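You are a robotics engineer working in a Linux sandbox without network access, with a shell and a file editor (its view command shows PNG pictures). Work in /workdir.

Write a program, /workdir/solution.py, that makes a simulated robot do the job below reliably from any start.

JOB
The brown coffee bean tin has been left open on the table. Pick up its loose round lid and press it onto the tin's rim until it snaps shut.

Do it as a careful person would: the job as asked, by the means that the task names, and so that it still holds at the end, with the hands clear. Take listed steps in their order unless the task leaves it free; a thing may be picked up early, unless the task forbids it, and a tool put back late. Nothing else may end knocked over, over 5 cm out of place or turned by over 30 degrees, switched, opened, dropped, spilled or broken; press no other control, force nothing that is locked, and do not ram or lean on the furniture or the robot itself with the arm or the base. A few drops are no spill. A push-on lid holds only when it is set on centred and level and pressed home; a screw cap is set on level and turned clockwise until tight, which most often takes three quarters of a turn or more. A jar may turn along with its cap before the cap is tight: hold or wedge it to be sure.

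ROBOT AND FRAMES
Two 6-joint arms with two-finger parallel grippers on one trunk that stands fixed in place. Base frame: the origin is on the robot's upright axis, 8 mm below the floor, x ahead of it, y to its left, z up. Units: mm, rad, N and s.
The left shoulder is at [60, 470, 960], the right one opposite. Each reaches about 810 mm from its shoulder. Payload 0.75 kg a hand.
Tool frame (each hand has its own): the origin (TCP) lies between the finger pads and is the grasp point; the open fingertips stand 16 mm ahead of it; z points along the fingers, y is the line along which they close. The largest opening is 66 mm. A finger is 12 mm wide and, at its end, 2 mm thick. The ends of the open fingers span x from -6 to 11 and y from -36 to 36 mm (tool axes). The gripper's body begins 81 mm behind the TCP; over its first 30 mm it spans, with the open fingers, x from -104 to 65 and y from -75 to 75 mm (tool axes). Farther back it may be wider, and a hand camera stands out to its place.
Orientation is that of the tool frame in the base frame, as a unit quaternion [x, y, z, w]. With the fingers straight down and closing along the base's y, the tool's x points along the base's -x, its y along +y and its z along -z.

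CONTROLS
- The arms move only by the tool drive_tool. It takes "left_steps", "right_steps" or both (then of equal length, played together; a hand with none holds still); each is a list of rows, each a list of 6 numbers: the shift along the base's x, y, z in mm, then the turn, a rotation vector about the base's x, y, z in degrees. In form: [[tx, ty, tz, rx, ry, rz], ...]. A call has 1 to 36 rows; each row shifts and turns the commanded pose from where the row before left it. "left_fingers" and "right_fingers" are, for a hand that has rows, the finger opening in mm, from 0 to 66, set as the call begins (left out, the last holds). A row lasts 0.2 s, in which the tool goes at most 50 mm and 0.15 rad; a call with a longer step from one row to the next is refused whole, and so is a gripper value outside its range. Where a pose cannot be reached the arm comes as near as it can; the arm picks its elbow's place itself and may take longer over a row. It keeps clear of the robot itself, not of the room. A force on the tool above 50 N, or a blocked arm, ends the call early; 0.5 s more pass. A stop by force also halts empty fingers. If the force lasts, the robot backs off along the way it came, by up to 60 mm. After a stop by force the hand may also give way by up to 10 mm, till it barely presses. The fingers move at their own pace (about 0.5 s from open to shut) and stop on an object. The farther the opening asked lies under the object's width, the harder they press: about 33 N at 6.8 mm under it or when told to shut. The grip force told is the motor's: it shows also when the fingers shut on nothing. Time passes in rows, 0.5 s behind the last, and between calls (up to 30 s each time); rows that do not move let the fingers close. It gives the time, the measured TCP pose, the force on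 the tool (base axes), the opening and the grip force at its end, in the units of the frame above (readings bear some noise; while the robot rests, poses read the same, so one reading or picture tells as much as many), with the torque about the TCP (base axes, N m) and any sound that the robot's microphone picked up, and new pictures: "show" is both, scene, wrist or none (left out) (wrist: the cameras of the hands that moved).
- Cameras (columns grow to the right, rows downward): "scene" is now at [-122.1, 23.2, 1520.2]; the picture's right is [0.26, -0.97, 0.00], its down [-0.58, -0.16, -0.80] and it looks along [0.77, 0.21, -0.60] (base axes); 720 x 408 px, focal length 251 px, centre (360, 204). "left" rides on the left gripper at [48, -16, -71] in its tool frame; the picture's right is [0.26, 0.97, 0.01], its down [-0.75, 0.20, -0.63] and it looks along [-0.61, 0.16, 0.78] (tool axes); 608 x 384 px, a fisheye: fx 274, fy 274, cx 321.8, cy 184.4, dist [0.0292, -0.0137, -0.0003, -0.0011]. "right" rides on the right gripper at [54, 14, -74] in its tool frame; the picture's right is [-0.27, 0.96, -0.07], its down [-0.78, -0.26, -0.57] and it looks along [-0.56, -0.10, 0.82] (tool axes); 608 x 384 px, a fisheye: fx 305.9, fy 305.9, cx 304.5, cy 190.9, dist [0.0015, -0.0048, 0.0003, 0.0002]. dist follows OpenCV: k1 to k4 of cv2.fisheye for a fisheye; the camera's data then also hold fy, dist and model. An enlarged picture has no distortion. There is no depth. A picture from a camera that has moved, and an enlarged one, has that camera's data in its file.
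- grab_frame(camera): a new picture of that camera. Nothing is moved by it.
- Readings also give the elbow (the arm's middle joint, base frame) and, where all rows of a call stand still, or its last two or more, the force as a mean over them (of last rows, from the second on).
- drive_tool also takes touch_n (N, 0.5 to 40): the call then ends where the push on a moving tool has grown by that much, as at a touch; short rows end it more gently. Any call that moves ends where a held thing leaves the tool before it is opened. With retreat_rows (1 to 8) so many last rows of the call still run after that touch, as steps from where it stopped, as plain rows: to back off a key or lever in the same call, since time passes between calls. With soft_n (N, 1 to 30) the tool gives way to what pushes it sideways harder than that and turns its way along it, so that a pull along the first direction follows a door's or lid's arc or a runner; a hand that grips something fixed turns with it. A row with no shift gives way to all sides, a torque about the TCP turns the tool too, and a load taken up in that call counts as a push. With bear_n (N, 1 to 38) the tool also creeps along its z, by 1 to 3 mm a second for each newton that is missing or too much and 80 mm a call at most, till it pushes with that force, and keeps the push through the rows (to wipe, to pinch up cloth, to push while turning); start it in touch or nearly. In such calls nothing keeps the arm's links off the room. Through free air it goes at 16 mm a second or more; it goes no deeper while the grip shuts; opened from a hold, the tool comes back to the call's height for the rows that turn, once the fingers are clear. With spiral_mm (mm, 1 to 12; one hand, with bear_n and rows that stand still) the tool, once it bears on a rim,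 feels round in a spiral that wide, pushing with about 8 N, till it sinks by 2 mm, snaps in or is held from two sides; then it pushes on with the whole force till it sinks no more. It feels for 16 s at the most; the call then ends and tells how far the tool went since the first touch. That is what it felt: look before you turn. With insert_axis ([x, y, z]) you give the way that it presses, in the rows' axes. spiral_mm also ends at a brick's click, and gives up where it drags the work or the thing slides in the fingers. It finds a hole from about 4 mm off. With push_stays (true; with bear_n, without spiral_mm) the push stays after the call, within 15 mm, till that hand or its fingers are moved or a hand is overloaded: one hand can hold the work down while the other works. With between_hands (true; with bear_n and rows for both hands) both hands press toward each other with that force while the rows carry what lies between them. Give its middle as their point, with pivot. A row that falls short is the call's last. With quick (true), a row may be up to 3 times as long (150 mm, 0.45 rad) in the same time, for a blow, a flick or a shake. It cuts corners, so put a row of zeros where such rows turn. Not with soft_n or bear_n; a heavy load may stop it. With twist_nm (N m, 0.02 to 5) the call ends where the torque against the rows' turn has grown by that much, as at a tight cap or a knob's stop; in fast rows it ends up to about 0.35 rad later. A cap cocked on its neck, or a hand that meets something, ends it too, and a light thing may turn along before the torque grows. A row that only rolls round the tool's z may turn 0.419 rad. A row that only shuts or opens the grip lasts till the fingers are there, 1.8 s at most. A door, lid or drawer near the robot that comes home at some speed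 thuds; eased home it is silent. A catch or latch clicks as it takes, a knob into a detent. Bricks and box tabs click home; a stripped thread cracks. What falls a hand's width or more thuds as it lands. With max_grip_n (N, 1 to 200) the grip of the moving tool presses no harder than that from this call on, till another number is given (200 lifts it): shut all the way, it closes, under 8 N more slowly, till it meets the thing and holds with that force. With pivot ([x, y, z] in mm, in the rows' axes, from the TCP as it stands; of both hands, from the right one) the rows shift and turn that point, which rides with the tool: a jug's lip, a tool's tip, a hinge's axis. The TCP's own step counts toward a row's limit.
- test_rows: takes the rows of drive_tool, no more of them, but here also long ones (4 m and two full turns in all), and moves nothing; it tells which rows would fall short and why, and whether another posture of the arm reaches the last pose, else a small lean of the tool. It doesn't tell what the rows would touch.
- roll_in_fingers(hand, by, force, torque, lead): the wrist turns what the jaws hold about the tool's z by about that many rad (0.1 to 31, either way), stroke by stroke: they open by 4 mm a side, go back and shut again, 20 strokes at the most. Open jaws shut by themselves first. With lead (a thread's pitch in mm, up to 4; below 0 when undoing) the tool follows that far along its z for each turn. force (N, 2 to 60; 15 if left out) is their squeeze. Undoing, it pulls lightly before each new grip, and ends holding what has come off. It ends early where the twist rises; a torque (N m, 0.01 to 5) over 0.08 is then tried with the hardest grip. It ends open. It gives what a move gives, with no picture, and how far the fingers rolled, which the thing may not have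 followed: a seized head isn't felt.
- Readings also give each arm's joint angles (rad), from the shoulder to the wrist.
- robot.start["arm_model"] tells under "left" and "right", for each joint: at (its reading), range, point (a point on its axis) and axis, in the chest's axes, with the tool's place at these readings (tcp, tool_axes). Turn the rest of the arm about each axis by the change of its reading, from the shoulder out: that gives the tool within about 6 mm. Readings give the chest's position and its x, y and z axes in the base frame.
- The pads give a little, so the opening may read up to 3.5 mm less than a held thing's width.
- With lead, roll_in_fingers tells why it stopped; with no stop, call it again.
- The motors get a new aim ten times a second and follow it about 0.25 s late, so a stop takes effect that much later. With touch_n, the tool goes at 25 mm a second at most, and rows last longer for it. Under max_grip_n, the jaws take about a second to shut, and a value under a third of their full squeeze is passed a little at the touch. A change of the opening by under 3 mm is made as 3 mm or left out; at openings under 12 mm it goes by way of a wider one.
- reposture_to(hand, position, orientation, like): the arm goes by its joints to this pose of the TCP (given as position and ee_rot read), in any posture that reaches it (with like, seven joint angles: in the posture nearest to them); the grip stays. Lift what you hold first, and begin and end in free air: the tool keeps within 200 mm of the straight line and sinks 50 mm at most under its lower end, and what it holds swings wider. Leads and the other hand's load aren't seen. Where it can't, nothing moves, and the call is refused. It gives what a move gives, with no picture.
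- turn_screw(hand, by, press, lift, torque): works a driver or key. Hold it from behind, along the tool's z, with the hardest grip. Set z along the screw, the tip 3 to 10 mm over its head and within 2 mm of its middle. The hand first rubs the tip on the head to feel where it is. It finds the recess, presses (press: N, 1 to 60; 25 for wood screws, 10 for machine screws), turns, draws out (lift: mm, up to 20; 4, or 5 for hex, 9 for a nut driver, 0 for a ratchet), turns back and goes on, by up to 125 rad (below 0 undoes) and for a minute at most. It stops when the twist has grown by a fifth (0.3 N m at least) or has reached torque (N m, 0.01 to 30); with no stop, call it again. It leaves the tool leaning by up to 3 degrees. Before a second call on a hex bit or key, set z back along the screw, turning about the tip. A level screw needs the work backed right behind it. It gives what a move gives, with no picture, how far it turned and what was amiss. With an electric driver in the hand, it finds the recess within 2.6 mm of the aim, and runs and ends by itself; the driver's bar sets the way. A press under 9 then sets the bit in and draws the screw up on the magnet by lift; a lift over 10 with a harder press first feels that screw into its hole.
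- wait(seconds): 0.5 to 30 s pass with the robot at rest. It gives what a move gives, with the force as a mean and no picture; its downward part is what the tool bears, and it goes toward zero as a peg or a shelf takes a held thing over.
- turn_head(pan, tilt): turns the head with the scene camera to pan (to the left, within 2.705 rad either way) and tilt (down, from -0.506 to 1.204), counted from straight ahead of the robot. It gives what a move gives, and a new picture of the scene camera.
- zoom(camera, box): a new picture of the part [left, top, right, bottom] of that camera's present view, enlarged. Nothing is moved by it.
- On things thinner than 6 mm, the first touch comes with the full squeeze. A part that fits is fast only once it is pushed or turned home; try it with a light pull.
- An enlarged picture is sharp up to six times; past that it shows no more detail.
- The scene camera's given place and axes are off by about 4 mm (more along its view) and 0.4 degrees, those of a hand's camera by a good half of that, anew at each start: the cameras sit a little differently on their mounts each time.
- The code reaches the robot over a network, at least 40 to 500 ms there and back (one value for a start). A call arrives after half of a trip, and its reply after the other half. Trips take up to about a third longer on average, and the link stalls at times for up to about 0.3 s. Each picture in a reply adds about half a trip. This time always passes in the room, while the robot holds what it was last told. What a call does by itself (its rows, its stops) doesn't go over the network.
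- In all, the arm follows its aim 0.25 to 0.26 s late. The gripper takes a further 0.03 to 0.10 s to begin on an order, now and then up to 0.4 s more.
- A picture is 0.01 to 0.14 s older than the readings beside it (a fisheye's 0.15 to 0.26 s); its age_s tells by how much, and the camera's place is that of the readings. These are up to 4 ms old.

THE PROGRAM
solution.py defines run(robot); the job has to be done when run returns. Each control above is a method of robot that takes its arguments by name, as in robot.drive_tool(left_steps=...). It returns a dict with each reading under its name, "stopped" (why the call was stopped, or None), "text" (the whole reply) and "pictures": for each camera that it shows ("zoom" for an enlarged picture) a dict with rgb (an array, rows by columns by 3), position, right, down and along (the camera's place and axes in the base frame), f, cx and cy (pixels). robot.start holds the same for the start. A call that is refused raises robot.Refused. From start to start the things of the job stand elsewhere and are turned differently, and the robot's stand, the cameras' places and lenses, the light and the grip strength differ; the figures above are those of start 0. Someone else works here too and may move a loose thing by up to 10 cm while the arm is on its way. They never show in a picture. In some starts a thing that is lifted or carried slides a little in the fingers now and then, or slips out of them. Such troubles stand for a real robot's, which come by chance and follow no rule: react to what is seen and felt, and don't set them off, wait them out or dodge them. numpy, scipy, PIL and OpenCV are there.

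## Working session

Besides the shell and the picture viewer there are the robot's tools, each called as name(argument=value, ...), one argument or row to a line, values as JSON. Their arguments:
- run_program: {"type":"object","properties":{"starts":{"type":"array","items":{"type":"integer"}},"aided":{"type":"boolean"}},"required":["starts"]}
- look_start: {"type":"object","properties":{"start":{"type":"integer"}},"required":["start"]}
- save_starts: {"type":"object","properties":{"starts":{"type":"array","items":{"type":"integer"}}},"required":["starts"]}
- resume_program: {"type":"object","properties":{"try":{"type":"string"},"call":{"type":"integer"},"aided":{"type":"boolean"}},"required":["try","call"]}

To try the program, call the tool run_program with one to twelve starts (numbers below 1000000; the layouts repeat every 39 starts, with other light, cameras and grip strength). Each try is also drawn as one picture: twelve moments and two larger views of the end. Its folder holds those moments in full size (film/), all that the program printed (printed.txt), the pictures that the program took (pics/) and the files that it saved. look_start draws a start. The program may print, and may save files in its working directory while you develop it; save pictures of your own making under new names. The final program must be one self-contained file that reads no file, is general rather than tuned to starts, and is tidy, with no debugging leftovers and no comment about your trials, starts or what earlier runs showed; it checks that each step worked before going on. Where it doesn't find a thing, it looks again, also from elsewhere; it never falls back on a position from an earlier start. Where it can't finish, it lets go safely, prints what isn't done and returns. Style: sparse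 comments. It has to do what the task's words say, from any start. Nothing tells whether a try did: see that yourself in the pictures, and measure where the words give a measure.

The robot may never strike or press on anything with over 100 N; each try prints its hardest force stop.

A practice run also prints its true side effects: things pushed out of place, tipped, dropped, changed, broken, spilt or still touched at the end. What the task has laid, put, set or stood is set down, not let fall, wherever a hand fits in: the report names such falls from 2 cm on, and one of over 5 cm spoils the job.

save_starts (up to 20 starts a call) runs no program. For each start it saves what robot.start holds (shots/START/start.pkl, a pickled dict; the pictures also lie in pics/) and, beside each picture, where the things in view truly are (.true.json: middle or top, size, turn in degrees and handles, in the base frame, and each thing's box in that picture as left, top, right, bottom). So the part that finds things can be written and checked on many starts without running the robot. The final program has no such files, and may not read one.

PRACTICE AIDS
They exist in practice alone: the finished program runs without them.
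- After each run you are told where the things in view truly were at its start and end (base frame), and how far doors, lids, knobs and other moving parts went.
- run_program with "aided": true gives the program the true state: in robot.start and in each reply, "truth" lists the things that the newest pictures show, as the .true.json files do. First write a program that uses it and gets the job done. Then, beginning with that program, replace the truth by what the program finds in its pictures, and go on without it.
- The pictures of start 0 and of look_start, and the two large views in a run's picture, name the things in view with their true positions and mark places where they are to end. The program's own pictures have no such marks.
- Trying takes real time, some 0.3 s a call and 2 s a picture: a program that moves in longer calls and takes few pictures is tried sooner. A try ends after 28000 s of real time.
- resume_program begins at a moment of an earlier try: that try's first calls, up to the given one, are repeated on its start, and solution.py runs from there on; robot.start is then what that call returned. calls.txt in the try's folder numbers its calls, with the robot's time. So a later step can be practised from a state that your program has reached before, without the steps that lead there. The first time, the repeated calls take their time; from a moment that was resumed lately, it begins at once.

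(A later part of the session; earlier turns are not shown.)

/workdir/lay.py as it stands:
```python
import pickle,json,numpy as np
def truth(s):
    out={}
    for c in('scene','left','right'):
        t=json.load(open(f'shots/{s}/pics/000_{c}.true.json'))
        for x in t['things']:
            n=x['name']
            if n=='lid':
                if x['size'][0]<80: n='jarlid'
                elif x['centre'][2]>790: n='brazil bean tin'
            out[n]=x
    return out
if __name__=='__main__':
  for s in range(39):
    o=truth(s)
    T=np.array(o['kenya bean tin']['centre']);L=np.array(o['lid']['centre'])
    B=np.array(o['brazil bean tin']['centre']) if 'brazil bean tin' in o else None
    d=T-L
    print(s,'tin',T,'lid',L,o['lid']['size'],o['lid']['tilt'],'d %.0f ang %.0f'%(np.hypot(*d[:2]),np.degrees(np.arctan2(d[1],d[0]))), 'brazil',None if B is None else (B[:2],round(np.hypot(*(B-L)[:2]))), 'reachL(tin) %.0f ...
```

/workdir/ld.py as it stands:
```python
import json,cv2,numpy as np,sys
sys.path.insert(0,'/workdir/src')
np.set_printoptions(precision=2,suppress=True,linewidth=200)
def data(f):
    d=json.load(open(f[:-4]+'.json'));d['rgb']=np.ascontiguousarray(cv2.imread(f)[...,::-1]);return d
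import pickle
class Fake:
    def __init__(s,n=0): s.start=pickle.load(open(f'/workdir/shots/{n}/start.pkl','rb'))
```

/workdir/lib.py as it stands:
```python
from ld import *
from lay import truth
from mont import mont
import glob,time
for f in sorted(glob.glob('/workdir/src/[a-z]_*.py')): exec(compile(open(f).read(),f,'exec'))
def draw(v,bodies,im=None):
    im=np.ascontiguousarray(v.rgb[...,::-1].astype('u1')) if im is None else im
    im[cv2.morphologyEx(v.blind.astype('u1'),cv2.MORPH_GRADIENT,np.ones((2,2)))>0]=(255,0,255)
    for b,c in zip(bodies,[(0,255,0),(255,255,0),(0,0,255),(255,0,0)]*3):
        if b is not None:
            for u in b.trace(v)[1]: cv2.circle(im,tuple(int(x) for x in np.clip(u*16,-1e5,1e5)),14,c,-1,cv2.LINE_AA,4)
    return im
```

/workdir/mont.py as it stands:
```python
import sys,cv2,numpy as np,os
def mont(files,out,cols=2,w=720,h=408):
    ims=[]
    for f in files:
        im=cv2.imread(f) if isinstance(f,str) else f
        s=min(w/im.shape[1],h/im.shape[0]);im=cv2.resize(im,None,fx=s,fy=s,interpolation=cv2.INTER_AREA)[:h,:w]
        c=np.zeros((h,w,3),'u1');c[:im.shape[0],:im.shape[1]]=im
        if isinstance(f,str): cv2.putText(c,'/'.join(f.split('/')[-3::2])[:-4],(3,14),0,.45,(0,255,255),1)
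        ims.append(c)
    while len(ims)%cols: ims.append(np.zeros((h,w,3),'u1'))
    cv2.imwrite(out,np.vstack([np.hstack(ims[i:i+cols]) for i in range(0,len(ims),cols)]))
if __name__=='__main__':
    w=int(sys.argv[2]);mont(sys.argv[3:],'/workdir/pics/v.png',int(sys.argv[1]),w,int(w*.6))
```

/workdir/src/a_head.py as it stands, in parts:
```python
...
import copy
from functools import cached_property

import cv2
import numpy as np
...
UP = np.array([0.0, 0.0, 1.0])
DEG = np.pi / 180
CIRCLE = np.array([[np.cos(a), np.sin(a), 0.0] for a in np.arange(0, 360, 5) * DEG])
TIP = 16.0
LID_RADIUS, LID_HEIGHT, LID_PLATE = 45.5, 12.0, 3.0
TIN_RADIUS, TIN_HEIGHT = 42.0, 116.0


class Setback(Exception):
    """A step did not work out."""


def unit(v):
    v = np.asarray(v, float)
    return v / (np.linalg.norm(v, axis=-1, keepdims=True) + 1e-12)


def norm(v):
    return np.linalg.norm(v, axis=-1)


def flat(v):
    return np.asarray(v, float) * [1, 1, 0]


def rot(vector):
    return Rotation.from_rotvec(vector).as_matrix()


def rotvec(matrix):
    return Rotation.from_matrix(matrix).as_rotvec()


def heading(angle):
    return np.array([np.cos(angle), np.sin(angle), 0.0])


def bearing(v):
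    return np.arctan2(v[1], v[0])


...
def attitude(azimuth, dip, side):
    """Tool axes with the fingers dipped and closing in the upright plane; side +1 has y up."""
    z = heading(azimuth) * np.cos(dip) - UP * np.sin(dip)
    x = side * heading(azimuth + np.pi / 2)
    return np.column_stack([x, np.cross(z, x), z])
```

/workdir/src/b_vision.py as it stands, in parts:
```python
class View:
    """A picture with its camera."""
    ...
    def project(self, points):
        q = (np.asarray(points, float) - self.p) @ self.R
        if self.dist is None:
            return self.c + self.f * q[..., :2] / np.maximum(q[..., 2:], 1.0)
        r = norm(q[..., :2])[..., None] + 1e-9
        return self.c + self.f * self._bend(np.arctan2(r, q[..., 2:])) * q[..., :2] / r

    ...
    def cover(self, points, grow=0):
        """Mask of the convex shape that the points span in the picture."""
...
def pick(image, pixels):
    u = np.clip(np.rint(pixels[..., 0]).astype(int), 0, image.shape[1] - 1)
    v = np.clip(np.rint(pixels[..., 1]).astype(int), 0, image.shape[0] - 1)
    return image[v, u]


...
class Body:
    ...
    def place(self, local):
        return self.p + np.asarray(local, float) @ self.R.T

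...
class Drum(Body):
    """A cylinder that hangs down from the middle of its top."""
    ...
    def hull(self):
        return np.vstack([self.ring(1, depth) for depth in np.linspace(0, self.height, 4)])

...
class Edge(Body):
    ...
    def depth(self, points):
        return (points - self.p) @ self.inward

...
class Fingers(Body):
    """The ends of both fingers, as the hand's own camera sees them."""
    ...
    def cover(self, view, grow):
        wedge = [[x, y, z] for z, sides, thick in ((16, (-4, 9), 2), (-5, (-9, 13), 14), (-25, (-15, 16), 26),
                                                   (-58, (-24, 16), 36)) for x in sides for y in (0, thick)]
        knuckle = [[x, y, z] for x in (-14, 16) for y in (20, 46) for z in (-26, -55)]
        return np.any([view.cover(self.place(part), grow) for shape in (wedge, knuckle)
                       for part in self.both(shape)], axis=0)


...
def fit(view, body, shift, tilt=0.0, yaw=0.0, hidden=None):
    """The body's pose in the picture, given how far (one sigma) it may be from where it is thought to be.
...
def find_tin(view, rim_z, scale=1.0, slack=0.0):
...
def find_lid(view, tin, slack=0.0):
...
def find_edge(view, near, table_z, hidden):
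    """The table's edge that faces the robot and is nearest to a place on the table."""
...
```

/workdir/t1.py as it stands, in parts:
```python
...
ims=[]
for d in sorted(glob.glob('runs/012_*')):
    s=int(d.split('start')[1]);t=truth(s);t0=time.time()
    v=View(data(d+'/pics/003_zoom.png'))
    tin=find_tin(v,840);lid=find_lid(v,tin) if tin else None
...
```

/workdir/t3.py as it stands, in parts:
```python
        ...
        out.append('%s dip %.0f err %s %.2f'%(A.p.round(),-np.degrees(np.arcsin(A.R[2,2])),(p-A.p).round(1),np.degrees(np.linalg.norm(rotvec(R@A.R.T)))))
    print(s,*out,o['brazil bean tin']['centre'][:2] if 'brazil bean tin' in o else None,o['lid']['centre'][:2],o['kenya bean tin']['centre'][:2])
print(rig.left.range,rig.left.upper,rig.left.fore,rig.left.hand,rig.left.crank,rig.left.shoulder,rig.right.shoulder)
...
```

View /workdir/pics/v.png

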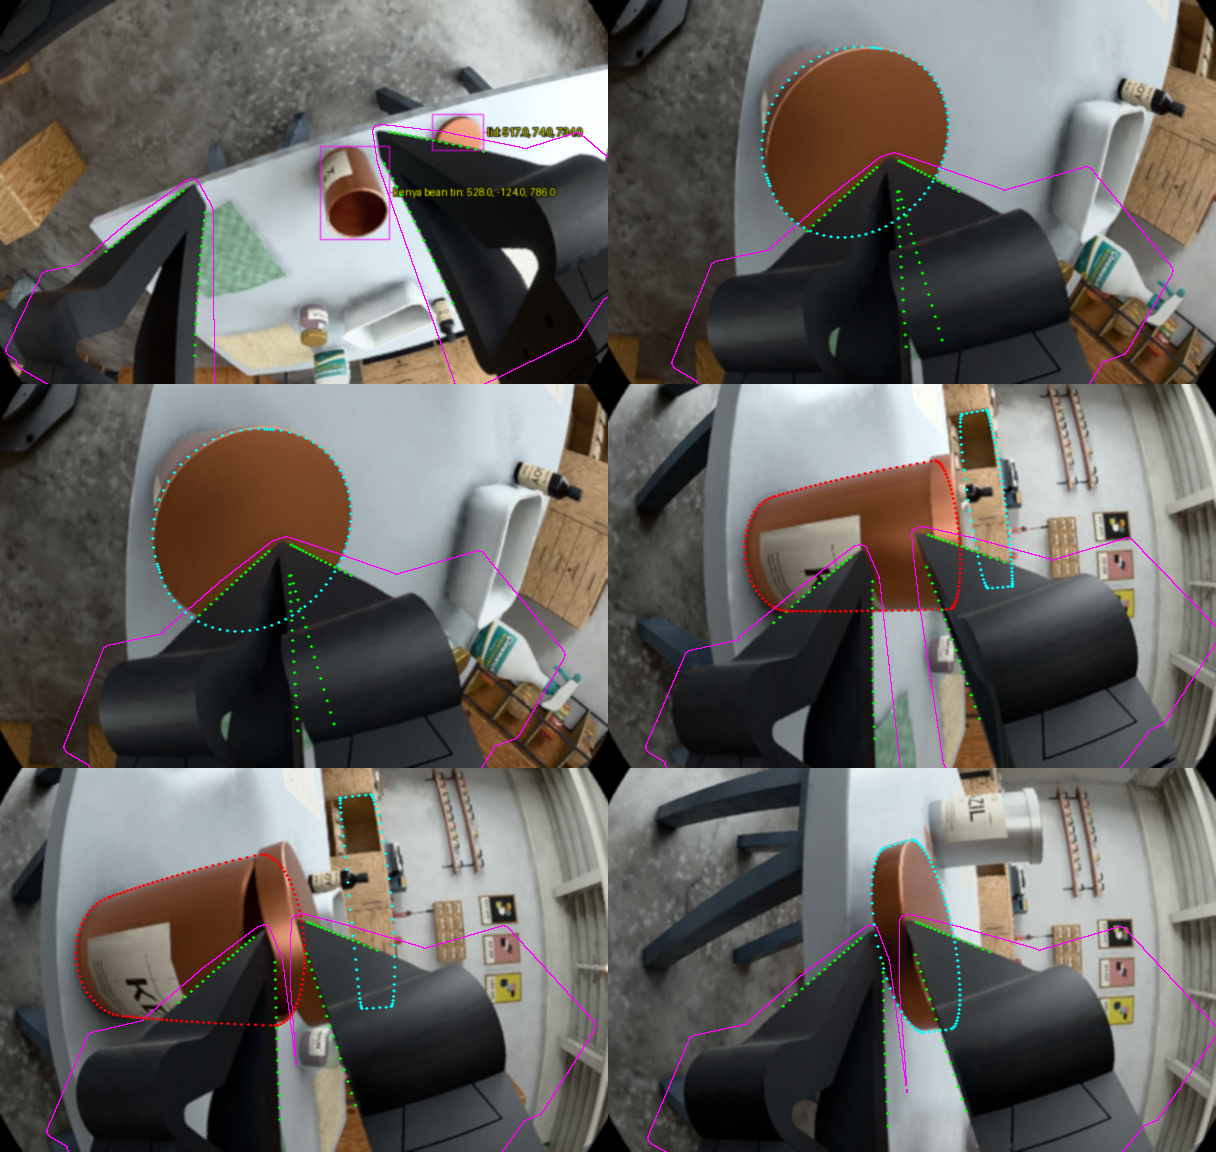

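```bash
cd /workdir && cat > src/c_arm.py <<'E'


class Arm:
    """One arm: its kinematics, and moves that make up for the sag and friction of its joints."""

    STIFFNESS = np.array([300.0, 185.0, 330.0, 190.0, 190.0, 190.0]) * 1000
    FINGER = np.array([[2, 2, 10, 6], [0, 8, -10, 12], [0, 22, -40, 24], [0, 15, -70, 22]], float)
    PALM = np.array([[0, 55, -93, 25], [0, -55, -93, 25], [0, 0, -93, 30], [-82, 0, -115, 32], [-45, 0, -115, 25],
                     [52, 0, -73, 24], [0, 0, -135, 35], [0, 0, -170, 32], [0, 0, -200, 40]], float)

    def __init__(self, rig, name):
        self.rig, self.name = rig, name
        self.sign = 1 if name == "right" else -1
        model = rig.last["arm_model"][name]
        points = np.array(model["point"]) + rig.last["chest position"]
        self.shoulder = points[1]
        upper = points[3] - points[1]
        self.upper, self.fore = norm(upper), norm(points[5] - points[3])
        self.hand = norm(np.array(model["tcp"]) - model["point"][5])
        self.crank = np.arctan2(upper @ heading(self.sign * model["at"][0]), upper[2]) - model["at"][1]
        self.range = np.delete(model["range"], 2, axis=0)
        self.lean, self.bias, self.push = np.zeros(6), np.zeros((2, 6)), np.zeros(3)
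        self.camera_error = np.zeros(3)
        self.guess_aim()

    def guess_aim(self):
        self.goal, self.aim_known = self.q, False
        self.aim = self.pose(self.q + self.band(self.q).mean(0))

    def read(self, what):
        return np.array(self.rig.last[f"{self.name}_{what}"], float)

    @property
    def p(self):
        return self.read("position")

    @property
    def R(self):
        return Rotation.from_quat(self.read("ee_rot")).as_matrix()

    @property
    def q(self):
        read = np.delete(self.read("joint angles"), 2)
        exact = self.solve(self.p, self.R, read, room=-0.1)
        return read if exact is None or norm(exact - read) > 0.05 else exact

    @property
    def opening(self):
        return float(self.read("grip_width"))

    def solve(self, p, R, near=None, room=0.1):
        """Joint angles that reach a pose with some room to their limits, or None."""
        w = p - self.hand * R[:, 2] - self.shoulder
        d = norm(w)
        if not 150 < d < self.upper + self.fore - max(200 * room, 0.1):
            return None
        rise = np.arcsin(w[2] / d)
        upper = rise + np.arccos((self.upper ** 2 + d * d - self.fore ** 2) / (2 * self.upper * d))
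        fore = rise - np.arccos((self.fore ** 2 + d * d - self.upper ** 2) / (2 * self.fore * d))
        lift = np.pi / 2 - upper - self.crank
        M = Rotation.from_euler("ZY", [bearing(w), -fore]).as_matrix().T @ (R[:, ::-1] * [1, 1, -1])
        found = [np.array([self.sign * bearing(w), lift, np.pi / 2 - fore - lift,
                           self.sign * np.arctan2(s * M[1, 0], -s * M[2, 0]), s * np.arccos(np.clip(M[0, 0], -1, 1)),
                           self.sign * np.arctan2(s * M[0, 1], s * M[0, 2])]) for s in (1, -1)]
        q = min(found, key=lambda q: abs(q[3]) if near is None else norm(q - near))
        return q if np.minimum(q - self.range[:, 0], self.range[:, 1] - q).min() > room else None

    def chain(self, q):
        """Elbow, wrist and tool axes."""
        s = self.sign
        lift = q[1] + self.crank
        elbow = self.shoulder + self.upper * (heading(s * q[0]) * np.sin(lift) + UP * np.cos(lift))
        F = Rotation.from_euler("ZY", [s * q[0], q[1] + q[2] - np.pi / 2]).as_matrix()
        M = F @ Rotation.from_euler("XYX", [s * q[3], q[4], s * q[5]]).as_matrix()
        return elbow, elbow + self.fore * F[:, 0], M[:, ::-1] * [-1, 1, 1]

    def pose(self, q):
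        _, wrist, R = self.chain(q)
        return wrist + self.hand * R[:, 2], R

    def balls(self, q, opening):
        """Centres and radii of balls that fill the arm; the first four are the ends of the fingers."""
        elbow, wrist, R = self.chain(q)
        fingers = (self.FINGER + [0, opening / 2, 0, 0])[:, None] * [[1, 1, 1, 1], [1, -1, 1, 1]]
        hand = np.vstack([fingers.reshape(-1, 4), self.PALM])
        links = np.vstack([np.linspace(elbow, wrist, 6, endpoint=False), np.linspace(self.shoulder, elbow, 6)])
        centres = wrist + (hand[:, :3] + self.hand * UP) @ R.T
        return np.vstack([centres, links]), np.r_[hand[:, 3], np.full(len(links), 40.0)]

    def band(self, q):
        """How far the command leads each joint while it turns backward, and while it turns forward."""
        elbow = np.sin(q[1] + q[2]) + 0.25 * np.sin(q[1] + q[2] + q[4])
        shoulder = 1.8 * np.sin(q[1] + self.crank) + elbow
        return self.bias + 1e-3 * np.array([[-2.3, -10 - 16.3 * shoulder, 5 - 18 * elbow, -6, -5, -6],
                                            [2.3, 8 - 6.2 * shoulder, 9 - 7 * elbow, 6, 3, 6]])

    def strain(self, q, force):
        """The lead of the joints that makes the fingertips push with a force."""
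        if not np.any(force):
            return 0.0
        tips = np.array([p + TIP * R[:, 2] for p, R in map(self.pose, q + 1e-4 * np.eye(7, 6, -1))])
        return (tips[1:] - tips[0]) / 1e-4 @ force / self.STIFFNESS

    def drive(self, rows, fingers=None, **options):
        if fingers is not None:
            options[f"{self.name}_fingers"] = float(fingers)
        reply = self.rig.call("drive_tool", **{f"{self.name}_steps": np.asarray(rows, float).tolist()}, **options)
        if reply["stopped"] or "out of reach" in reply["text"] or "would meet" in reply["text"]:
            self.guess_aim()
            raise Setback(f"the {self.name} arm stopped short ({reply['stopped'] or 'out of reach'})")

    def follow(self, path, push=(0, 0, 0), free=True, **options):
        """Lead the joints along a path, ending with a push. The first row takes up the slack."""
        origin = self.q
        path = np.vstack([origin, path])
        steps = np.diff(path, axis=0)
        turning = np.abs(steps).sum(0) > 8e-4
        pushes = np.linspace(self.push if np.any(push) else push, push, len(path))
        rows, aim = [], self.aim
        for q, step, force in zip(path, np.vstack([steps[:1], steps]), pushes):
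            self.lean = np.where(turning & (step != 0), np.sign(step), self.lean)
            low, high = self.band(q)
            p, R = self.pose(q + low + (high - low) * (self.lean + 1) / 2 + self.strain(q, force))
            shift, turn = p - aim[0], rotvec(R @ aim[1].T)
            parts = int(max(norm(shift) / 49, norm(turn) / 0.145)) + 1
            rows += [np.r_[shift, turn / DEG] / parts] * parts
            aim = p, R
        self.aim, self.goal, self.push = aim, path[-1], np.array(push, float)
        rows.append(np.zeros(6))
        for first in range(0, len(rows), 36):
            self.drive(rows[first:first + 36], **options)
        if free and not np.any(push):
            moved = (self.q - origin) * self.lean > 0.004
            self.bias[(self.lean > 0).astype(int), range(6)] += 0.5 * moved * np.clip(self.goal - self.q, -0.012, 0.012)

    def line(self, p, R, step):
        """Joint path of a straight move."""
        path = [self.q]
        p0, R0 = self.pose(path[0])
        turn = rotvec(R @ R0.T)
        count = int(max(norm(p - p0) / step, norm(turn) / 0.05)) + 1
        for share in np.arange(1, count + 1) / count:
            q = self.solve(p0 + share * (p - p0), rot(share * turn) @ R0, path[-1], room=0.03)
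            if q is None or np.abs(q - path[-1]).max() > 0.6:
                raise Setback(f"the {self.name} arm can't reach")
            path.append(q)
        return path[1:]

    def go(self, p, R=None, step=10.0, **options):
        self.follow(self.line(p, self.pose(self.goal)[1] if R is None else R, step), **options)

    def shift(self, move, **options):
        self.go(self.pose(self.goal)[0] + move, **options)

    def settle(self):
        """A move by the joints leaves no doubt about the pose that the arm is told."""
        p, R = self.pose(self.goal + self.band(self.goal).mean(0))
        self.rig.call("reposture_to", hand=self.name, position=p.tolist(),
                      orientation=Rotation.from_matrix(R).as_quat().tolist(), like=np.insert(self.goal, 2, 0).tolist())
        self.aim, self.aim_known, self.bias = (p, R), True, np.zeros((2, 6))

    def grip(self, opening, rows=1, **options):
        self.drive(np.zeros((rows, 6)), opening, **options)


class Rig:
    """The robot with its newest readings and its cameras."""

    def __init__(self, robot):
        self.robot = robot
        self.last = dict(robot.start)
        self.sounds = []
        self.arms = Arm(self, "left"), Arm(self, "right")
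        self.head = View(robot.start["pictures"]["scene"])

    def call(self, name, **arguments):
        try:
            reply = getattr(self.robot, name)(**arguments)
        except self.robot.Refused as refusal:
            for arm in self.arms:
                arm.guess_aim()
            raise Setback(f"{name} was refused: {refusal}")
        self.last.update(reply)
        self.sounds += [line for line in reply["text"].splitlines() if line.startswith("heard")]
        return reply

    def turn_head(self, pan, tilt):
        self.head = View(self.call("turn_head", pan=pan, tilt=tilt)["pictures"]["scene"])

    def scene_view(self, points, margin=0):
        """An enlarged picture from the head around the points, blind where the arms are."""
        pixels = self.head.project(points)
        low = np.clip(pixels.min(0) - margin, 0, self.head.size - 40)
        high = np.clip(pixels.max(0) + margin, low + 40, self.head.size)
        view = View(self.call("zoom", camera="scene", box=[*low.tolist(), *high.tolist()])["pictures"]["zoom"])
        for arm in self.arms:
            for centre, radius in zip(*arm.balls(arm.q, arm.opening)):
                view.blind |= view.cover(centre + (radius + 8) * CIRCLE[::4] @ view.R.T)
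        return view

    def hand_view(self, arm):
        """A picture from a hand's camera, set right by the fingers that show in it and blind where they are."""
        view = View(self.call("grab_frame", camera=arm.name)["pictures"][arm.name])
        fingers = Fingers(arm.p, arm.R, arm.opening)
        view.p -= arm.R @ arm.camera_error
        if arm.opening > 25:
            found = fit(view, fingers, 2.5)
            if found.support > 0.7:
                arm.camera_error += (found.p - arm.p) @ arm.R
                view.p -= found.p - arm.p
        view.blind = fingers.cover(view, 4)
        return view
E
cat > src/d_plan.py <<'E'


def cheapest(options, assess):
    """The best of some (cost, option) pairs. assess gives an option's further cost and its outcome."""
    best = (np.inf, None)
    for cost, option in sorted(options, key=lambda pair: pair[0]):
        if cost >= best[0]:
            break
        further, outcome = assess(*option)
        if cost + further < best[0]:
            best = (cost + further, outcome)
    return best


class Scene:
    """Where things are, and how the arms can get at them."""

    def __init__(self, arms):
        self.arms = arms
        self.tin = self.lid = self.edge = None
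        self.others = []

    def room(self, points, tin=True, table=True):
        """Distance from the points to the robot's stand, the table and what stands on it."""
        gaps = [(points[:, 0] - STAND_FRONT, points[:, 2] - STAND_TOP)]
        if table and self.edge:
            gaps.append((-self.edge.depth(points), points[:, 2] - self.edge.p[2]))
        for drum in self.others + [self.tin] * bool(tin and self.tin):
            gaps.append((norm(flat(points - drum.p)) - drum.radius, points[:, 2] - drum.p[2] - LID_HEIGHT))
        return np.min([np.hypot(np.maximum(a, 0), np.maximum(b, 0)) + np.minimum(np.maximum(a, b), 0)
                       for a, b in gaps], axis=0)

    def clearance(self, arm, q, opening, load=None, **touching):
        """The arm's least room; the fingertips may come near what touching switches off."""
        centres, radii = arm.balls(q, opening)
        room = np.r_[self.room(centres[:4], **touching), self.room(centres[4:])] - radii
        if load is not None:
            p, R = arm.pose(q)
            room = np.r_[room, self.room(p + load.hull()[::6] @ R.T)]
        return room.min()

    def hardship(self, arm, places, R, opening, near=None, **touching):
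        """The cost of working at these places with one attitude, and the posture for the first."""
        postures = []
        for p in places:
            postures.append(arm.solve(p, R, postures[0] if postures else near))
            if postures[-1] is None:
                return np.inf, None
        room = min(self.clearance(arm, q, opening, **touching) for q in postures)
        bend = min(abs(q[4]) for q in postures)
        stretch = max(norm(arm.chain(q)[1] - arm.shoulder) for q in postures) - (arm.upper + arm.fore)
        if room < 6:
            return np.inf, None
        return 0.1 * max(0, 32 - room) ** 2 + 150 * max(0, 0.35 - bend) + 0.2 * max(0, stretch + 60), postures[0]

    def plan_touch(self, tips, outward, **touching):
        """The cost of setting shut fingers on these places from above, and the arm and posture over the first."""
        def assess(arm, R):
            places = [tip - TIP * R[:, 2] + height * UP for height in (HOVER, 0) for tip in tips]
            cost, q = self.hardship(arm, places, R, 0, **touching)
            return cost, (arm, q)

        options = []
        for arm, side, dip, skew in product(self.arms, (1, -1), (75, 65, 55, 48), (0, 25, -25, 50, -50)):
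            reach = flat(np.mean(tips, axis=0) - arm.shoulder)
            R = attitude(bearing(reach) + skew * DEG, dip * DEG, side)
            options.append((0.02 * (75 - dip) ** 2 + 0.1 * abs(skew) + 0.01 * norm(reach) + 4 * (1 + R[:, 0] @ outward), (arm, R)))
        return cheapest(options, assess)

    def grasp_places(self, lid, R):
        """Where the tool looks, gets ready and grips, and where it lifts the lid to."""
        ahead = unit(flat(R[:, 2]))
        skew = np.clip(bearing(ahead @ self.edge.R), -25 * DEG, 25 * DEG)
        inward = heading(bearing(self.edge.inward) + skew)
        inward = unit(inward - lid.axis * (inward @ lid.axis))
        rim = lid.p - lid.radius * inward - lid.height / 2 * lid.axis
        grip = rim + (BITE - TIP) * R[:, 2] - 2 * R[:, 0]
        ready = grip - 14 * R[:, 2] - 12 * inward
        return ready + 22 * UP - 6 * inward, ready, grip, grip + 45 * UP + 20 * inward

    def plan_grasp(self, spots):
        """The best of some (cost, place) pairs for the lid to be taken at, with the arm and its posture."""
        def assess(arm, spot, R):
            places = self.grasp_places(self.lid.moved(spot - self.lid.p), R)
            cost, q = self.hardship(arm, places, R, JAWS_READY, arm.level_wrist, table=False)
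            return cost, (spot, arm, q)

        options = []
        for arm in self.arms:
            placing = self.plan_placing(arm)[0]
            for (cost, spot), skew, dip in product(spots, range(-72, 73, 6), (8, 12, 16, 20, 24)):
                R = attitude(bearing(self.edge.inward) + skew * DEG, dip * DEG, arm.sign)
                options.append((cost + placing + 0.003 * skew ** 2 + 0.06 * (dip - 8) ** 2, (arm, spot, R)))
        return cheapest(options, assess)[1]

    def edge_spots(self):
        """Places at the table's edge that the lid can be slid to in a straight line, with their costs."""
        lid, edge = self.lid, self.edge
        nearest = lid.p - (edge.depth(lid.p) - LEDGE) * edge.inward
        spots = []
        for aside in range(-200, 201, 25):
            spot = nearest + aside * edge.along
            way = np.linspace(lid.p, spot, 12)
            room = self.room(way, table=False) - lid.radius
            if room.min() > min(12, room[0] - 1):
                cost = self.plan_touch(way[[0, 6, -1]] + HOLD_BACK * edge.inward, -edge.inward, table=False)[0]
                spots.append((cost + 0.08 * abs(aside), spot))
        return spots

    def plan_placing(self, arm, load=None):
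        """The cost of holding the lid over the tin, and the posture for it."""
        middle = np.array([0, arm.sign * LID_HEIGHT / 2, TIP - BITE + LID_RADIUS]) if load is None else load.p

        def assess(R):
            on = self.tin.p + 15 * UP - R @ middle
            return self.hardship(arm, [on + 45 * UP, on, on - 45 * R[:, 2]], R, 20, arm.level_wrist, tin=False)

        straight = bearing(self.tin.p - arm.shoulder)
        return cheapest([(0.002 * skew ** 2, [attitude(straight + skew * DEG, LID_SLANT, np.sign(middle[1]))])
                         for skew in range(-70, 71, 10)], assess)

    def route(self, arm, goal, opening, load=None):
        """A joint path to the goal that keeps clear, by way of raised postures if need be."""
        def escapes(q):
            p, R = arm.pose(q)
            ways = [(arm.solve(p - back * unit(flat(R[:, 2])) + up * UP, R, q, room=0.05))
                    for back, up in ((0, 60), (0, 150), (60, 30), (60, 130), (30, 230), (140, 160))]
            return [[]] + [[way] for way in ways if way is not None]

        def assess(*stops):
            path = [start]
            for stop in stops:
                span = max(norm(arm.pose(stop)[0] - arm.pose(path[-1])[0]) / 32, np.abs(stop - path[-1]).max() / 0.1)
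                path += list(np.linspace(path[-1], stop, int(span) + 2)[1:])
            tips = np.array([arm.pose(q)[0] for q in path])
            room = np.array([self.clearance(arm, q, opening, load) for q in path])
            wanted = np.minimum(40, np.minimum(room[0] + 0.15 * norm(tips - tips[0]), room[-1] + 0.15 * norm(tips - tips[-1])))
            return max(0, (wanted - room).max() - 3) ** 2, path[1:]

        start = arm.q
        ways = [out + back + [goal] for out, back in product(escapes(start), escapes(goal))]
        return cheapest([(np.abs(np.diff([start] + way, axis=0)).sum(), way) for way in ways], assess)[1]
E
python3 - <<'E'
s=open('/workdir/src/a_head.py').read()
s=s.replace("from functools import cached_property\n","from functools import cached_property\nfrom itertools import product\n")
s=s.replace("TIP = 16.0\n","TIP = 14.0\nSTAND_FRONT, STAND_TOP = 180.0, 833.0\n")
s=s.replace("TIN_RADIUS, TIN_HEIGHT = 42.0, 116.0\n","""TIN_RADIUS, TIN_HEIGHT = 42.0, 116.0
HOVER = 45.0  # fingertips over what they are about to touch
LEDGE = 18.0  # the lid's middle inside the table's edge, for the grasp
HOLD_BACK = 12.0  # the sliding fingers behind the lid's middle
BITE = 12.0  # fingertips past the lid's rim
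JAWS_READY = 32.0
LID_SLANT = 10 * DEG
""")
open('/workdir/src/a_head.py','w').write(s)
s=open('/workdir/src/c_arm.py').read()
s=s.replace("        self.camera_error = np.zeros(3)\n","        self.camera_error = np.zeros(3)\n        self.level_wrist = np.array([0, 0, 2, 0, -1, np.pi / 2])\n        self.rest = self.solve(self.shoulder + [250, 0, 130], np.diag([-1.0, 1, -1]))\n")
open('/workdir/src/c_arm.py','w').write(s)
E
cat >> src/b_vision.py <<'E'


def find_other_tins(view, tin, edge, hidden):
    """Shut tins of any colour, found by the round edge of their lids."""
    soft = cv2.GaussianBlur(np.log(view.light + 0.05), (0, 0), 0.8)
    slope = np.dstack(np.gradient(soft)[::-1]) * ~hidden[..., None]
    slope[[0, -1]] = slope[:, [0, -1]] = 0
    radius, height = tin.radius * LID_RADIUS / TIN_RADIUS, tin.height + LID_PLATE
    tops = edge.place(np.array(list(product(np.arange(30, 420, 3.0), np.arange(-450, 450, 3.0), [height]))))
    pixels = view.project(tops[:, None] + radius * CIRCLE[::3])
    normals = unit(pixels - view.project(tops)[:, None])
    slopes = pick(slope, pixels)
    across = np.abs((slopes * normals).sum(2))
    score = (np.tanh(60 * across) * (across / (norm(slopes) + 1e-6)) ** 4).mean(1)
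    found = []
    while score.max() > 0.55 and len(found) < 3:
        found.append(Drum(tops[np.argmax(score)], radius, height))
        found[-1].support = score.max()
        score[norm(tops - found[-1].p) < 2 * radius] = 0
    return found
E
cat > t5.py <<'E'
from lib import *
ims=[]
for d in sorted(glob.glob('runs/012_*')):
    s=int(d.split('start')[1]);t=truth(s);t0=time.time()
    v=View(data(d+'/pics/003_zoom.png'))
    rig=Rig(Fake(s));S=Scene(rig.arms)
    S.tin=tin=find_tin(v,840);S.lid=lid=find_lid(v,tin)
    hid=v.cover(tin.hull(),4)|v.cover(lid.hull(),4)
    S.edge=e=find_edge(v,lid.p,tin.p[2]-116,hid);t0=time.time()
    S.others=find_other_tins(v,tin,e,hid);t1=time.time()
    print(s,[((o.p-t.get('brazil bean tin',{'centre':0})['centre'])[:2].round(),round(o.support,2)) for o in S.others],round(t1-t0,1))
    sp=S.edge_spots();t2=time.time()
    spot,arm,q=S.plan_grasp(sp);R=arm.pose(q)[1];t3=time.time()
    c,(a2,q2)=S.plan_touch(np.array([lid.p,spot])+12*e.inward,-e.inward,table=False);R2=a2.pose(q2)[1]
    cp,qp=S.plan_placing(arm)
    cq,(a3,q3)=S.plan_touch([tin.p],-e.inward,tin=False)
    print('   edge %.0f'%(bearing(e.inward)/DEG),'aside %.0f'%((spot-lid.p)@e.along),arm.name,'skew %.0f dip %.0f'%(bearing(R[:,2]@e.R)/DEG,-np.arcsin(R[2,2])/DEG),q,[round(S.clearance(arm,arm.solve(p,R,q),32,table=False)) for p in S.grasp_places(lid.moved(spot-lid.p),R)],'drag',a2.name,round(c),q2,'place',round(cp),qp,'press',a3.name,round(cq),round(t2-t1,1),round(t3-t2,1))
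    for a,g in((a2,q2),(arm,q)):
        t0=time.time();path=S.route(a,g,32);print('     ',len(path),min(round(S.clearance(a,x,32)) for x in path),round(time.time()-t0,1),end='')
    print()
E
python3 t5.py
```

```text
1 [(array([  85., -551.]), np.float64(0.62)), (array([-110.,  -39.]), np.float64(0.61)), (array([  29., -315.]), np.float64(0.6))] 0.2
   edge 1 aside -0 right skew 60 dip 24 [ 0.92  0.83  2.18 -0.16 -1.02  1.59] [22, 26, 22, 21] drag right 7 [ 0.84  0.89  1.14  0.01  0.85 -1.61] place 3 [ 0.37  0.46  2.33 -0.   -1.05  1.57] press right 54 0.2 1.1
      18 41 0.0      26 22 0.0
12 [(array([742., 157.]), np.float64(0.59)), (array([863., 366.]), np.float64(0.57))] 0.1
   edge -47 aside 0 left skew 0 dip 12 [ 0.31  1.01  1.98 -0.53 -1.23  1.65] [84, 78, 52, 37] drag left 19 [ 0.57  1.02  0.95 -0.01  0.74  1.59] place 3 [ 0.8   0.59  2.06 -0.   -0.9   1.57] press left 59 0.2 0.1
      12 27 0.0      29 50 0.0
13 [(array([-0.,  4.]), np.float64(0.87)), (array([ 333., -108.]), np.float64(0.65)), (array([ 352., -205.]), np.float64(0.56))] 0.1Traceback (most recent call last):
  File "/workdir/t5.py", line 16, in <module>
    cq,(a3,q3)=S.plan_touch([tin.p],-e.inward,tin=False)
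       ^^^^^^^
TypeError: cannot unpack non-iterable NoneType object
```

```bash
cd /workdir && sed -i 's/points\[:, 2\] - drum.p\[2\] - LID_HEIGHT))/points[:, 2] - drum.p[2]))/' src/d_plan.py && sed -i 's/plan_touch(\[tin.p\]/plan_touch([tin.p+8*UP]/' t5.py && python3 t5.py
```

```text
1 [(array([  85., -551.]), np.float64(0.62)), (array([-110.,  -39.]), np.float64(0.61)), (array([  29., -315.]), np.float64(0.6))] 0.2
   edge 1 aside -0 right skew 60 dip 24 [ 0.92  0.83  2.18 -0.16 -1.02  1.59] [22, 26, 22, 21] drag right 7 [ 0.84  0.89  1.14  0.01  0.85 -1.61] place 3 [ 0.37  0.46  2.33 -0.   -1.05  1.57] press right 8 0.2 1.0
      18 50 0.0      25 22 0.0
12 [(array([742., 157.]), np.float64(0.59)), (array([863., 366.]), np.float64(0.57))] 0.1
   edge -47 aside 0 left skew 0 dip 12 [ 0.31  1.01  1.98 -0.53 -1.23  1.65] [84, 78, 52, 37] drag left 19 [ 0.57  1.02  0.95 -0.01  0.74  1.59] place 3 [ 0.8   0.59  2.06 -0.   -0.9   1.57] press left 13 0.1 0.1
      12 30 0.0      29 50 0.0
13 [(array([-0.,  4.]), np.float64(0.87)), (array([ 333., -108.]), np.float64(0.65)), (array([ 352., -205.]), np.float64(0.56))] 0.1
   edge 43 aside 0 right skew 6 dip 8 [ 0.69  1.01  2.26 -0.16 -1.55  1.55] [31, 35, 50, 33] drag right 12 [ 0.82  0.92  1.05 -0.15  0.94  2.12] place 3 [ 0.57  0.61  1.9   0.   -0.77  1.57] press right 22 0.2 0.1
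      16 50 0.0      35 31 0.0
15 [(array([623., 114.]), np.float64(0.64)), (array([ 658., -285.]), np.float64(0.58)), (array([844., 335.]), np.float64(0.55))] 0.1Traceback (most recent call last):
  File "/workdir/t5.py", line 13, in <module>
    spot,arm,q=S.plan_grasp(sp);R=arm.pose(q)[1];t3=time.time()
    ^^^^^^^^^^
TypeError: cannot unpack non-iterable NoneType object
```

```bash
cd /workdir && cat > t6.py <<'E'
from lib import *
ims=[]
for d in sorted(glob.glob('runs/012_*')):
    s=int(d.split('start')[1]);t=truth(s);t0=time.time()
    v=View(data(d+'/pics/003_zoom.png'))
    tin=find_tin(v,840);lid=find_lid(v,tin)
    hid=v.cover(tin.hull(),4)|v.cover(lid.hull(),4)
    e=find_edge(v,lid.p,tin.p[2]-116,hid);t0=time.time()
    o=find_other_tins(v,tin,e,hid)
    print(s,[round(float(x.support),2) for x in o],(lid.p-e.p)@e.R,(tin.p-e.p)@e.R)
    ims.append(draw(v,o))
mont(ims,'pics/v.png',3,600,340)
E
python3 t6.py
```

```text
1 [0.62, 0.61, 0.6] [69.13  0.09 11.8 ] [ 177.07 -252.19  116.  ]
12 [0.59, 0.57] [76.39 -0.26 12.34] [  57.91 -151.55  116.  ]
13 [0.87, 0.65, 0.56] [83.29 -0.12 11.52] [ 127.3  -127.09  116.  ]
15 [0.64, 0.58, 0.55] [84.25  0.05 12.05] [  43.79 -103.47  116.  ]
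21 [0.85, 0.57] [73.91  0.18 10.64] [ 213.92 -244.16  116.  ]
22 [0.82, 0.6, 0.55] [76.71 -0.56 12.51] [  57.04 -214.69  116.  ]
24 [0.82, 0.59] [79.29  0.44 11.93] [ 130.57 -193.81  116.  ]
25 [0.81] [65.06 -0.19 11.42] [  59.17 -130.15  116.  ]
27 [0.84, 0.56, 0.55] [82.26  0.13 10.73] [ 131.25 -335.97  116.  ]
29 [0.61, 0.56] [72.71 -0.43 13.6 ] [ 117.   -114.76  116.  ]
36 [0.67, 0.61, 0.58] [70.16 -0.26 11.92] [  69.15 -269.41  116.  ]
37 [0.9, 0.55, 0.55] [78.15 -0.28 12.19] [  74.46 -122.39  116.  ]
```

View /workdir/pics/v.png

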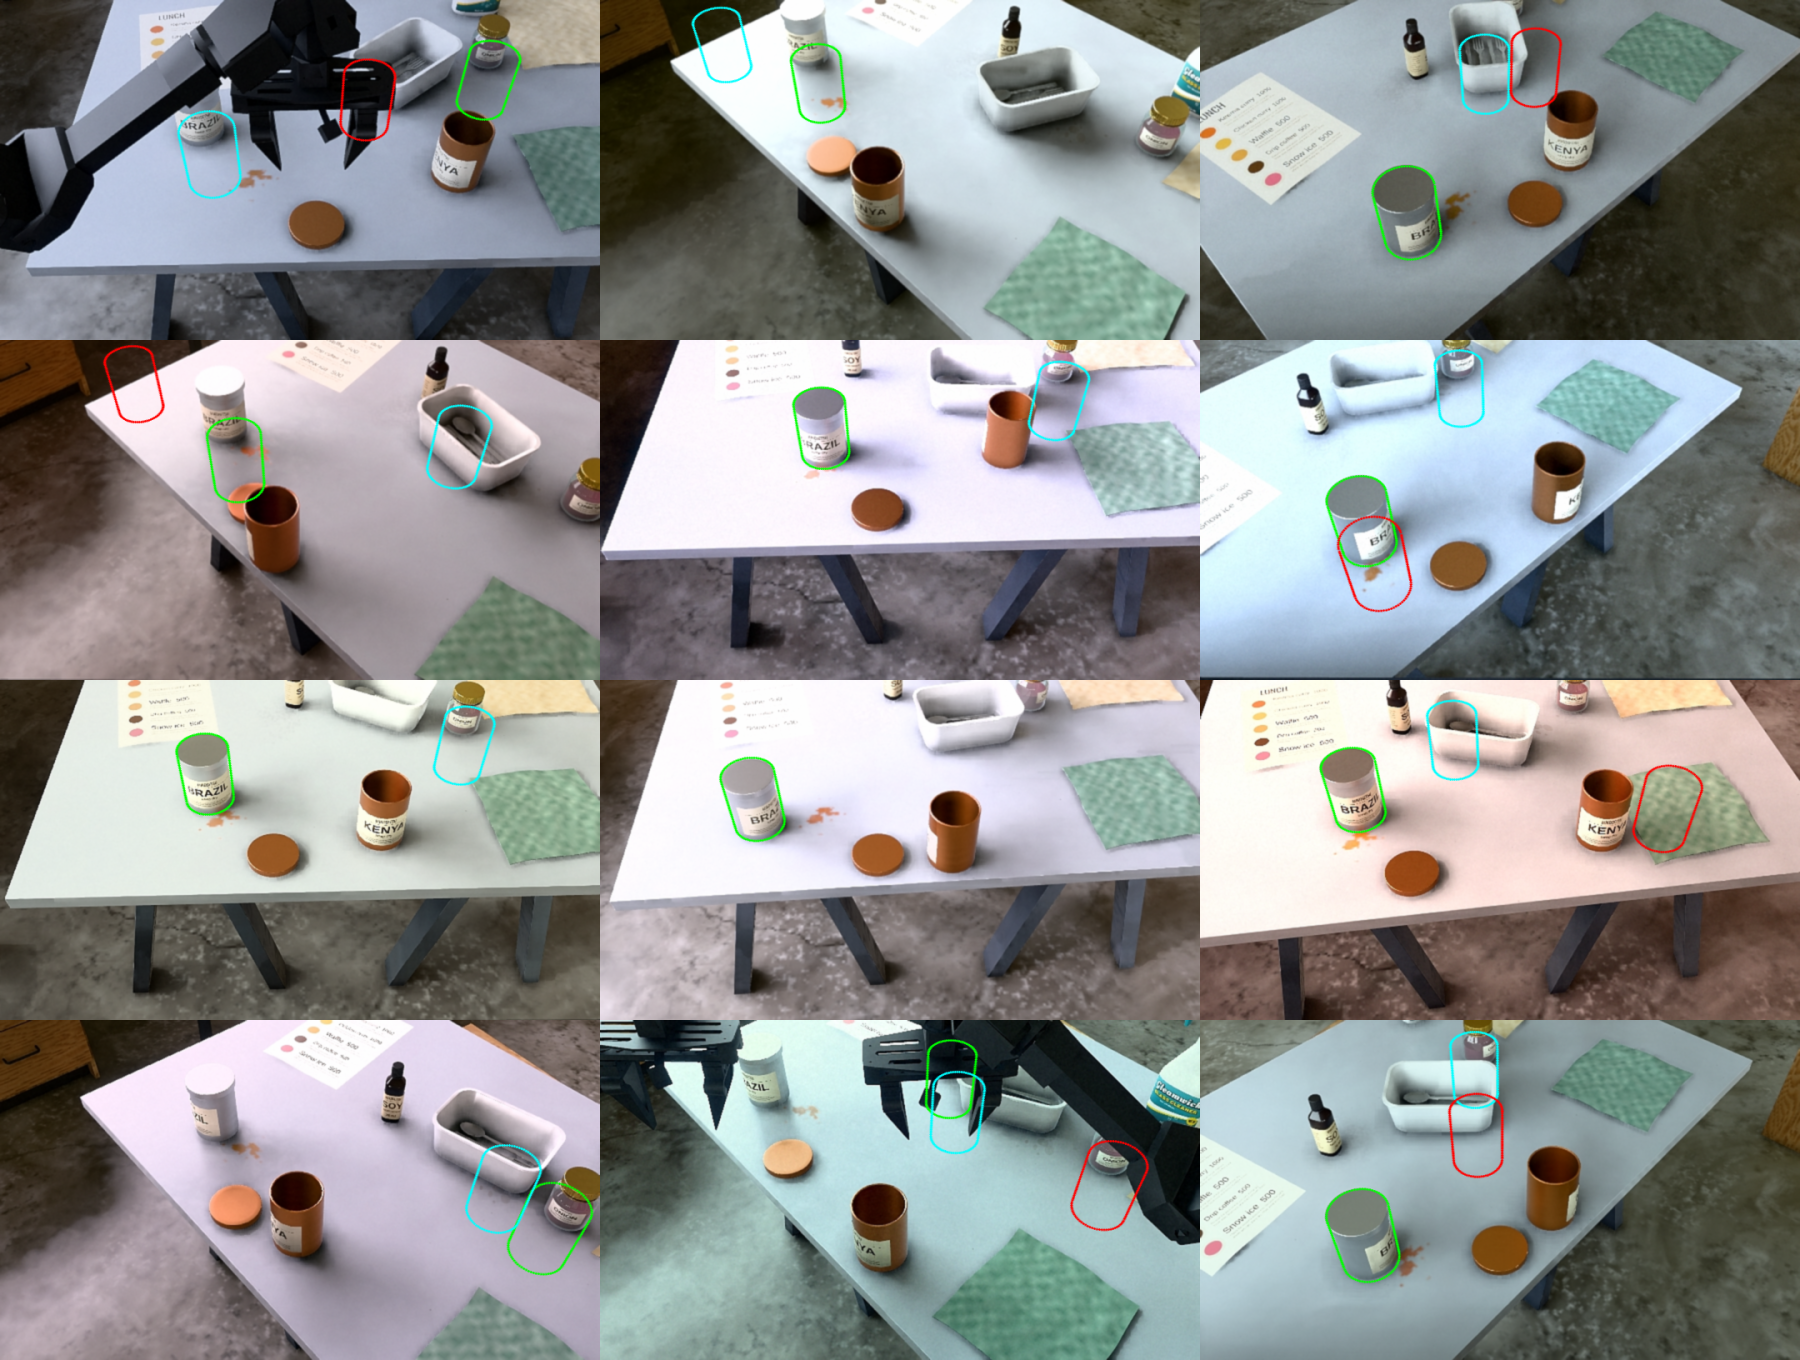

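```bash
cd /workdir && python3 - <<'E'
s=open('src/b_vision.py').read()
s=s[:s.index("def find_other_tins")]+'''def find_other_tins(view, tin, edge, hidden):
    """Shut tins of any colour, found by their outline."""
    soft = cv2.GaussianBlur(np.log(view.light + 0.05), (0, 0), 0.8)
    slope = np.dstack(np.gradient(soft)[::-1]) * ~hidden[..., None]
    slope[[0, -1]] = slope[:, [0, -1]] = 0
    radius, height = tin.radius * LID_RADIUS / TIN_RADIUS, tin.height + LID_PLATE
    ring, foot = CIRCLE[::3], CIRCLE[21:52:3]
    flanks = np.array([[0, side * tin.radius, -depth] for side in (1, -1) for depth in np.linspace(20, height - 8, 8)])
    outline = np.vstack([radius * ring, tin.radius * foot - height * UP, flanks])
    tangents = np.vstack([np.cross(UP, ring), np.cross(UP, foot), 0 * flanks + UP])
    tops = edge.place(list(product(np.arange(30, 420, 3.0), np.arange(-450, 450, 3.0), [height])))
    away = unit(flat(tops - view.p))
    axes = np.stack([away, np.cross(UP, away), 0 * away + UP], axis=1)
    pixels = view.project(tops[:, None] + outline @ axes)
    normals = unit(view.project(tops[:, None] + (outline + tangents) @ axes) - pixels)[..., ::-1] * [1, -1]
    slopes = pick(slope, pixels)
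    across = np.abs((slopes * normals).sum(2))
    score = (np.tanh(100 * across) * (across / (norm(slopes) + 1e-6)) ** 8).mean(1)
    found = []
    while score.max() > 0.45 and len(found) < 3:
        found.append(Drum(tops[np.argmax(score)], radius, height))
        found[-1].support = score.max()
        score[norm(tops - found[-1].p) < 2 * radius] = 0
    return found
'''
open('src/b_vision.py','w').write(s)
E
python3 t6.py; python3 t5.py 2>&1 | grep -v '^ '
```

```text
1 [0.54, 0.46, 0.46] [69.13  0.09 11.8 ] [ 177.07 -252.19  116.  ]
12 [0.54] [76.39 -0.26 12.34] [  57.91 -151.55  116.  ]
13 [0.76, 0.54] [83.29 -0.12 11.52] [ 127.3  -127.09  116.  ]
15 [0.69] [84.25  0.05 12.05] [  43.79 -103.47  116.  ]
21 [0.79] [73.91  0.18 10.64] [ 213.92 -244.16  116.  ]
22 [0.82] [76.71 -0.56 12.51] [  57.04 -214.69  116.  ]
24 [0.81] [79.29  0.44 11.93] [ 130.57 -193.81  116.  ]
25 [0.8] [65.06 -0.19 11.42] [  59.17 -130.15  116.  ]
27 [0.84] [82.26  0.13 10.73] [ 131.25 -335.97  116.  ]
29 [0.63] [72.71 -0.43 13.6 ] [ 117.   -114.76  116.  ]
36 [0.61, 0.46, 0.46] [70.16 -0.26 11.92] [  69.15 -269.41  116.  ]
37 [0.76, 0.48] [78.15 -0.28 12.19] [  74.46 -122.39  116.  ]
1 [(array([19., -0.]), np.float64(0.54)), (array([-142.,  218.]), np.float64(0.46)), (array([ 123., -226.]), np.float64(0.46))] 0.4
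12 [(array([911., 201.]), np.float64(0.54))] 0.4
13 [(array([6., 6.]), np.float64(0.76)), (array([373., -99.]), np.float64(0.54))] 0.4
15 [(array([778., 153.]), np.float64(0.69))] 0.4
Traceback (most recent call last):
TypeError: cannot unpack non-iterable NoneType object
```

```bash
cd /workdir && sed -i 's/while score.max() > 0.45 and/while score.max() > 0.5 and/' src/b_vision.py && cat > t7.py <<'E'
from lib import *
s=15;d='runs/012_start15'
v=View(data(d+'/pics/003_zoom.png'))
rig=Rig(Fake(s));S=Scene(rig.arms)
S.tin=tin=find_tin(v,840);S.lid=lid=find_lid(v,tin)
hid=v.cover(tin.hull(),4)|v.cover(lid.hull(),4)
S.edge=e=find_edge(v,lid.p,tin.p[2]-116,hid)
S.others=find_other_tins(v,tin,e,hid)
print(S.edge_spots())
tip=lid.p+12*e.inward
for arm in rig.arms:
  for side in(1,-1):
    for dip in(75,65,55):
        out=[]
        for skew in(-75,-50,-25,0,25,50,75):
            R=attitude(bearing(tip-arm.shoulder)+skew*DEG,dip*DEG,side);q=arm.solve(tip-14*R[:,2],R)
            if q is None: out.append(None);continue
            c,r=arm.balls(q,0);x=S.room(c[4:])-r[4:];out.append((int(x.min()),int(x.argmin()+4)))
        print(arm.name,side,dip,out)
E
python3 t7.py
```

```text
[(inf, array([524.51, 133.15, 727.97])), (inf, array([542.98, 150.  , 727.97])), (inf, array([561.45, 166.85, 727.97])), (inf, array([579.92, 183.69, 727.97])), (inf, array([598.39, 200.54, 727.97])), (np.float64(79.46372106341354), array([616.87, 217.39, 727.97])), (inf, array([635.34, 234.24, 727.97])), (inf, array([653.81, 251.08, 727.97])), (inf, array([672.28, 267.93, 727.97]))]
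left 1 75 [None, None, None, None, None, None, None]
left 1 65 [None, None, (-18, 11), (-19, 11), (-13, 11), None, None]
left 1 55 [None, None, (-15, 11), (-30, 11), (-30, 11), None, None]
left -1 75 [None, None, None, None, None, None, None]
left -1 65 [None, None, (-3, 13), (-13, 13), (-12, 8), None, None]
left -1 55 [None, None, (0, 13), (-20, 13), (-13, 13), None, None]
right 1 75 [None, None, None, None, None, None, None]
right 1 65 [None, None, None, None, None, None, None]
right 1 55 [None, None, None, None, None, None, None]
right -1 75 [None, None, None, None, None, None, None]
right -1 65 [None, None, None, None, None, None, None]
right -1 55 [None, None, None, None, None, None, None]
```

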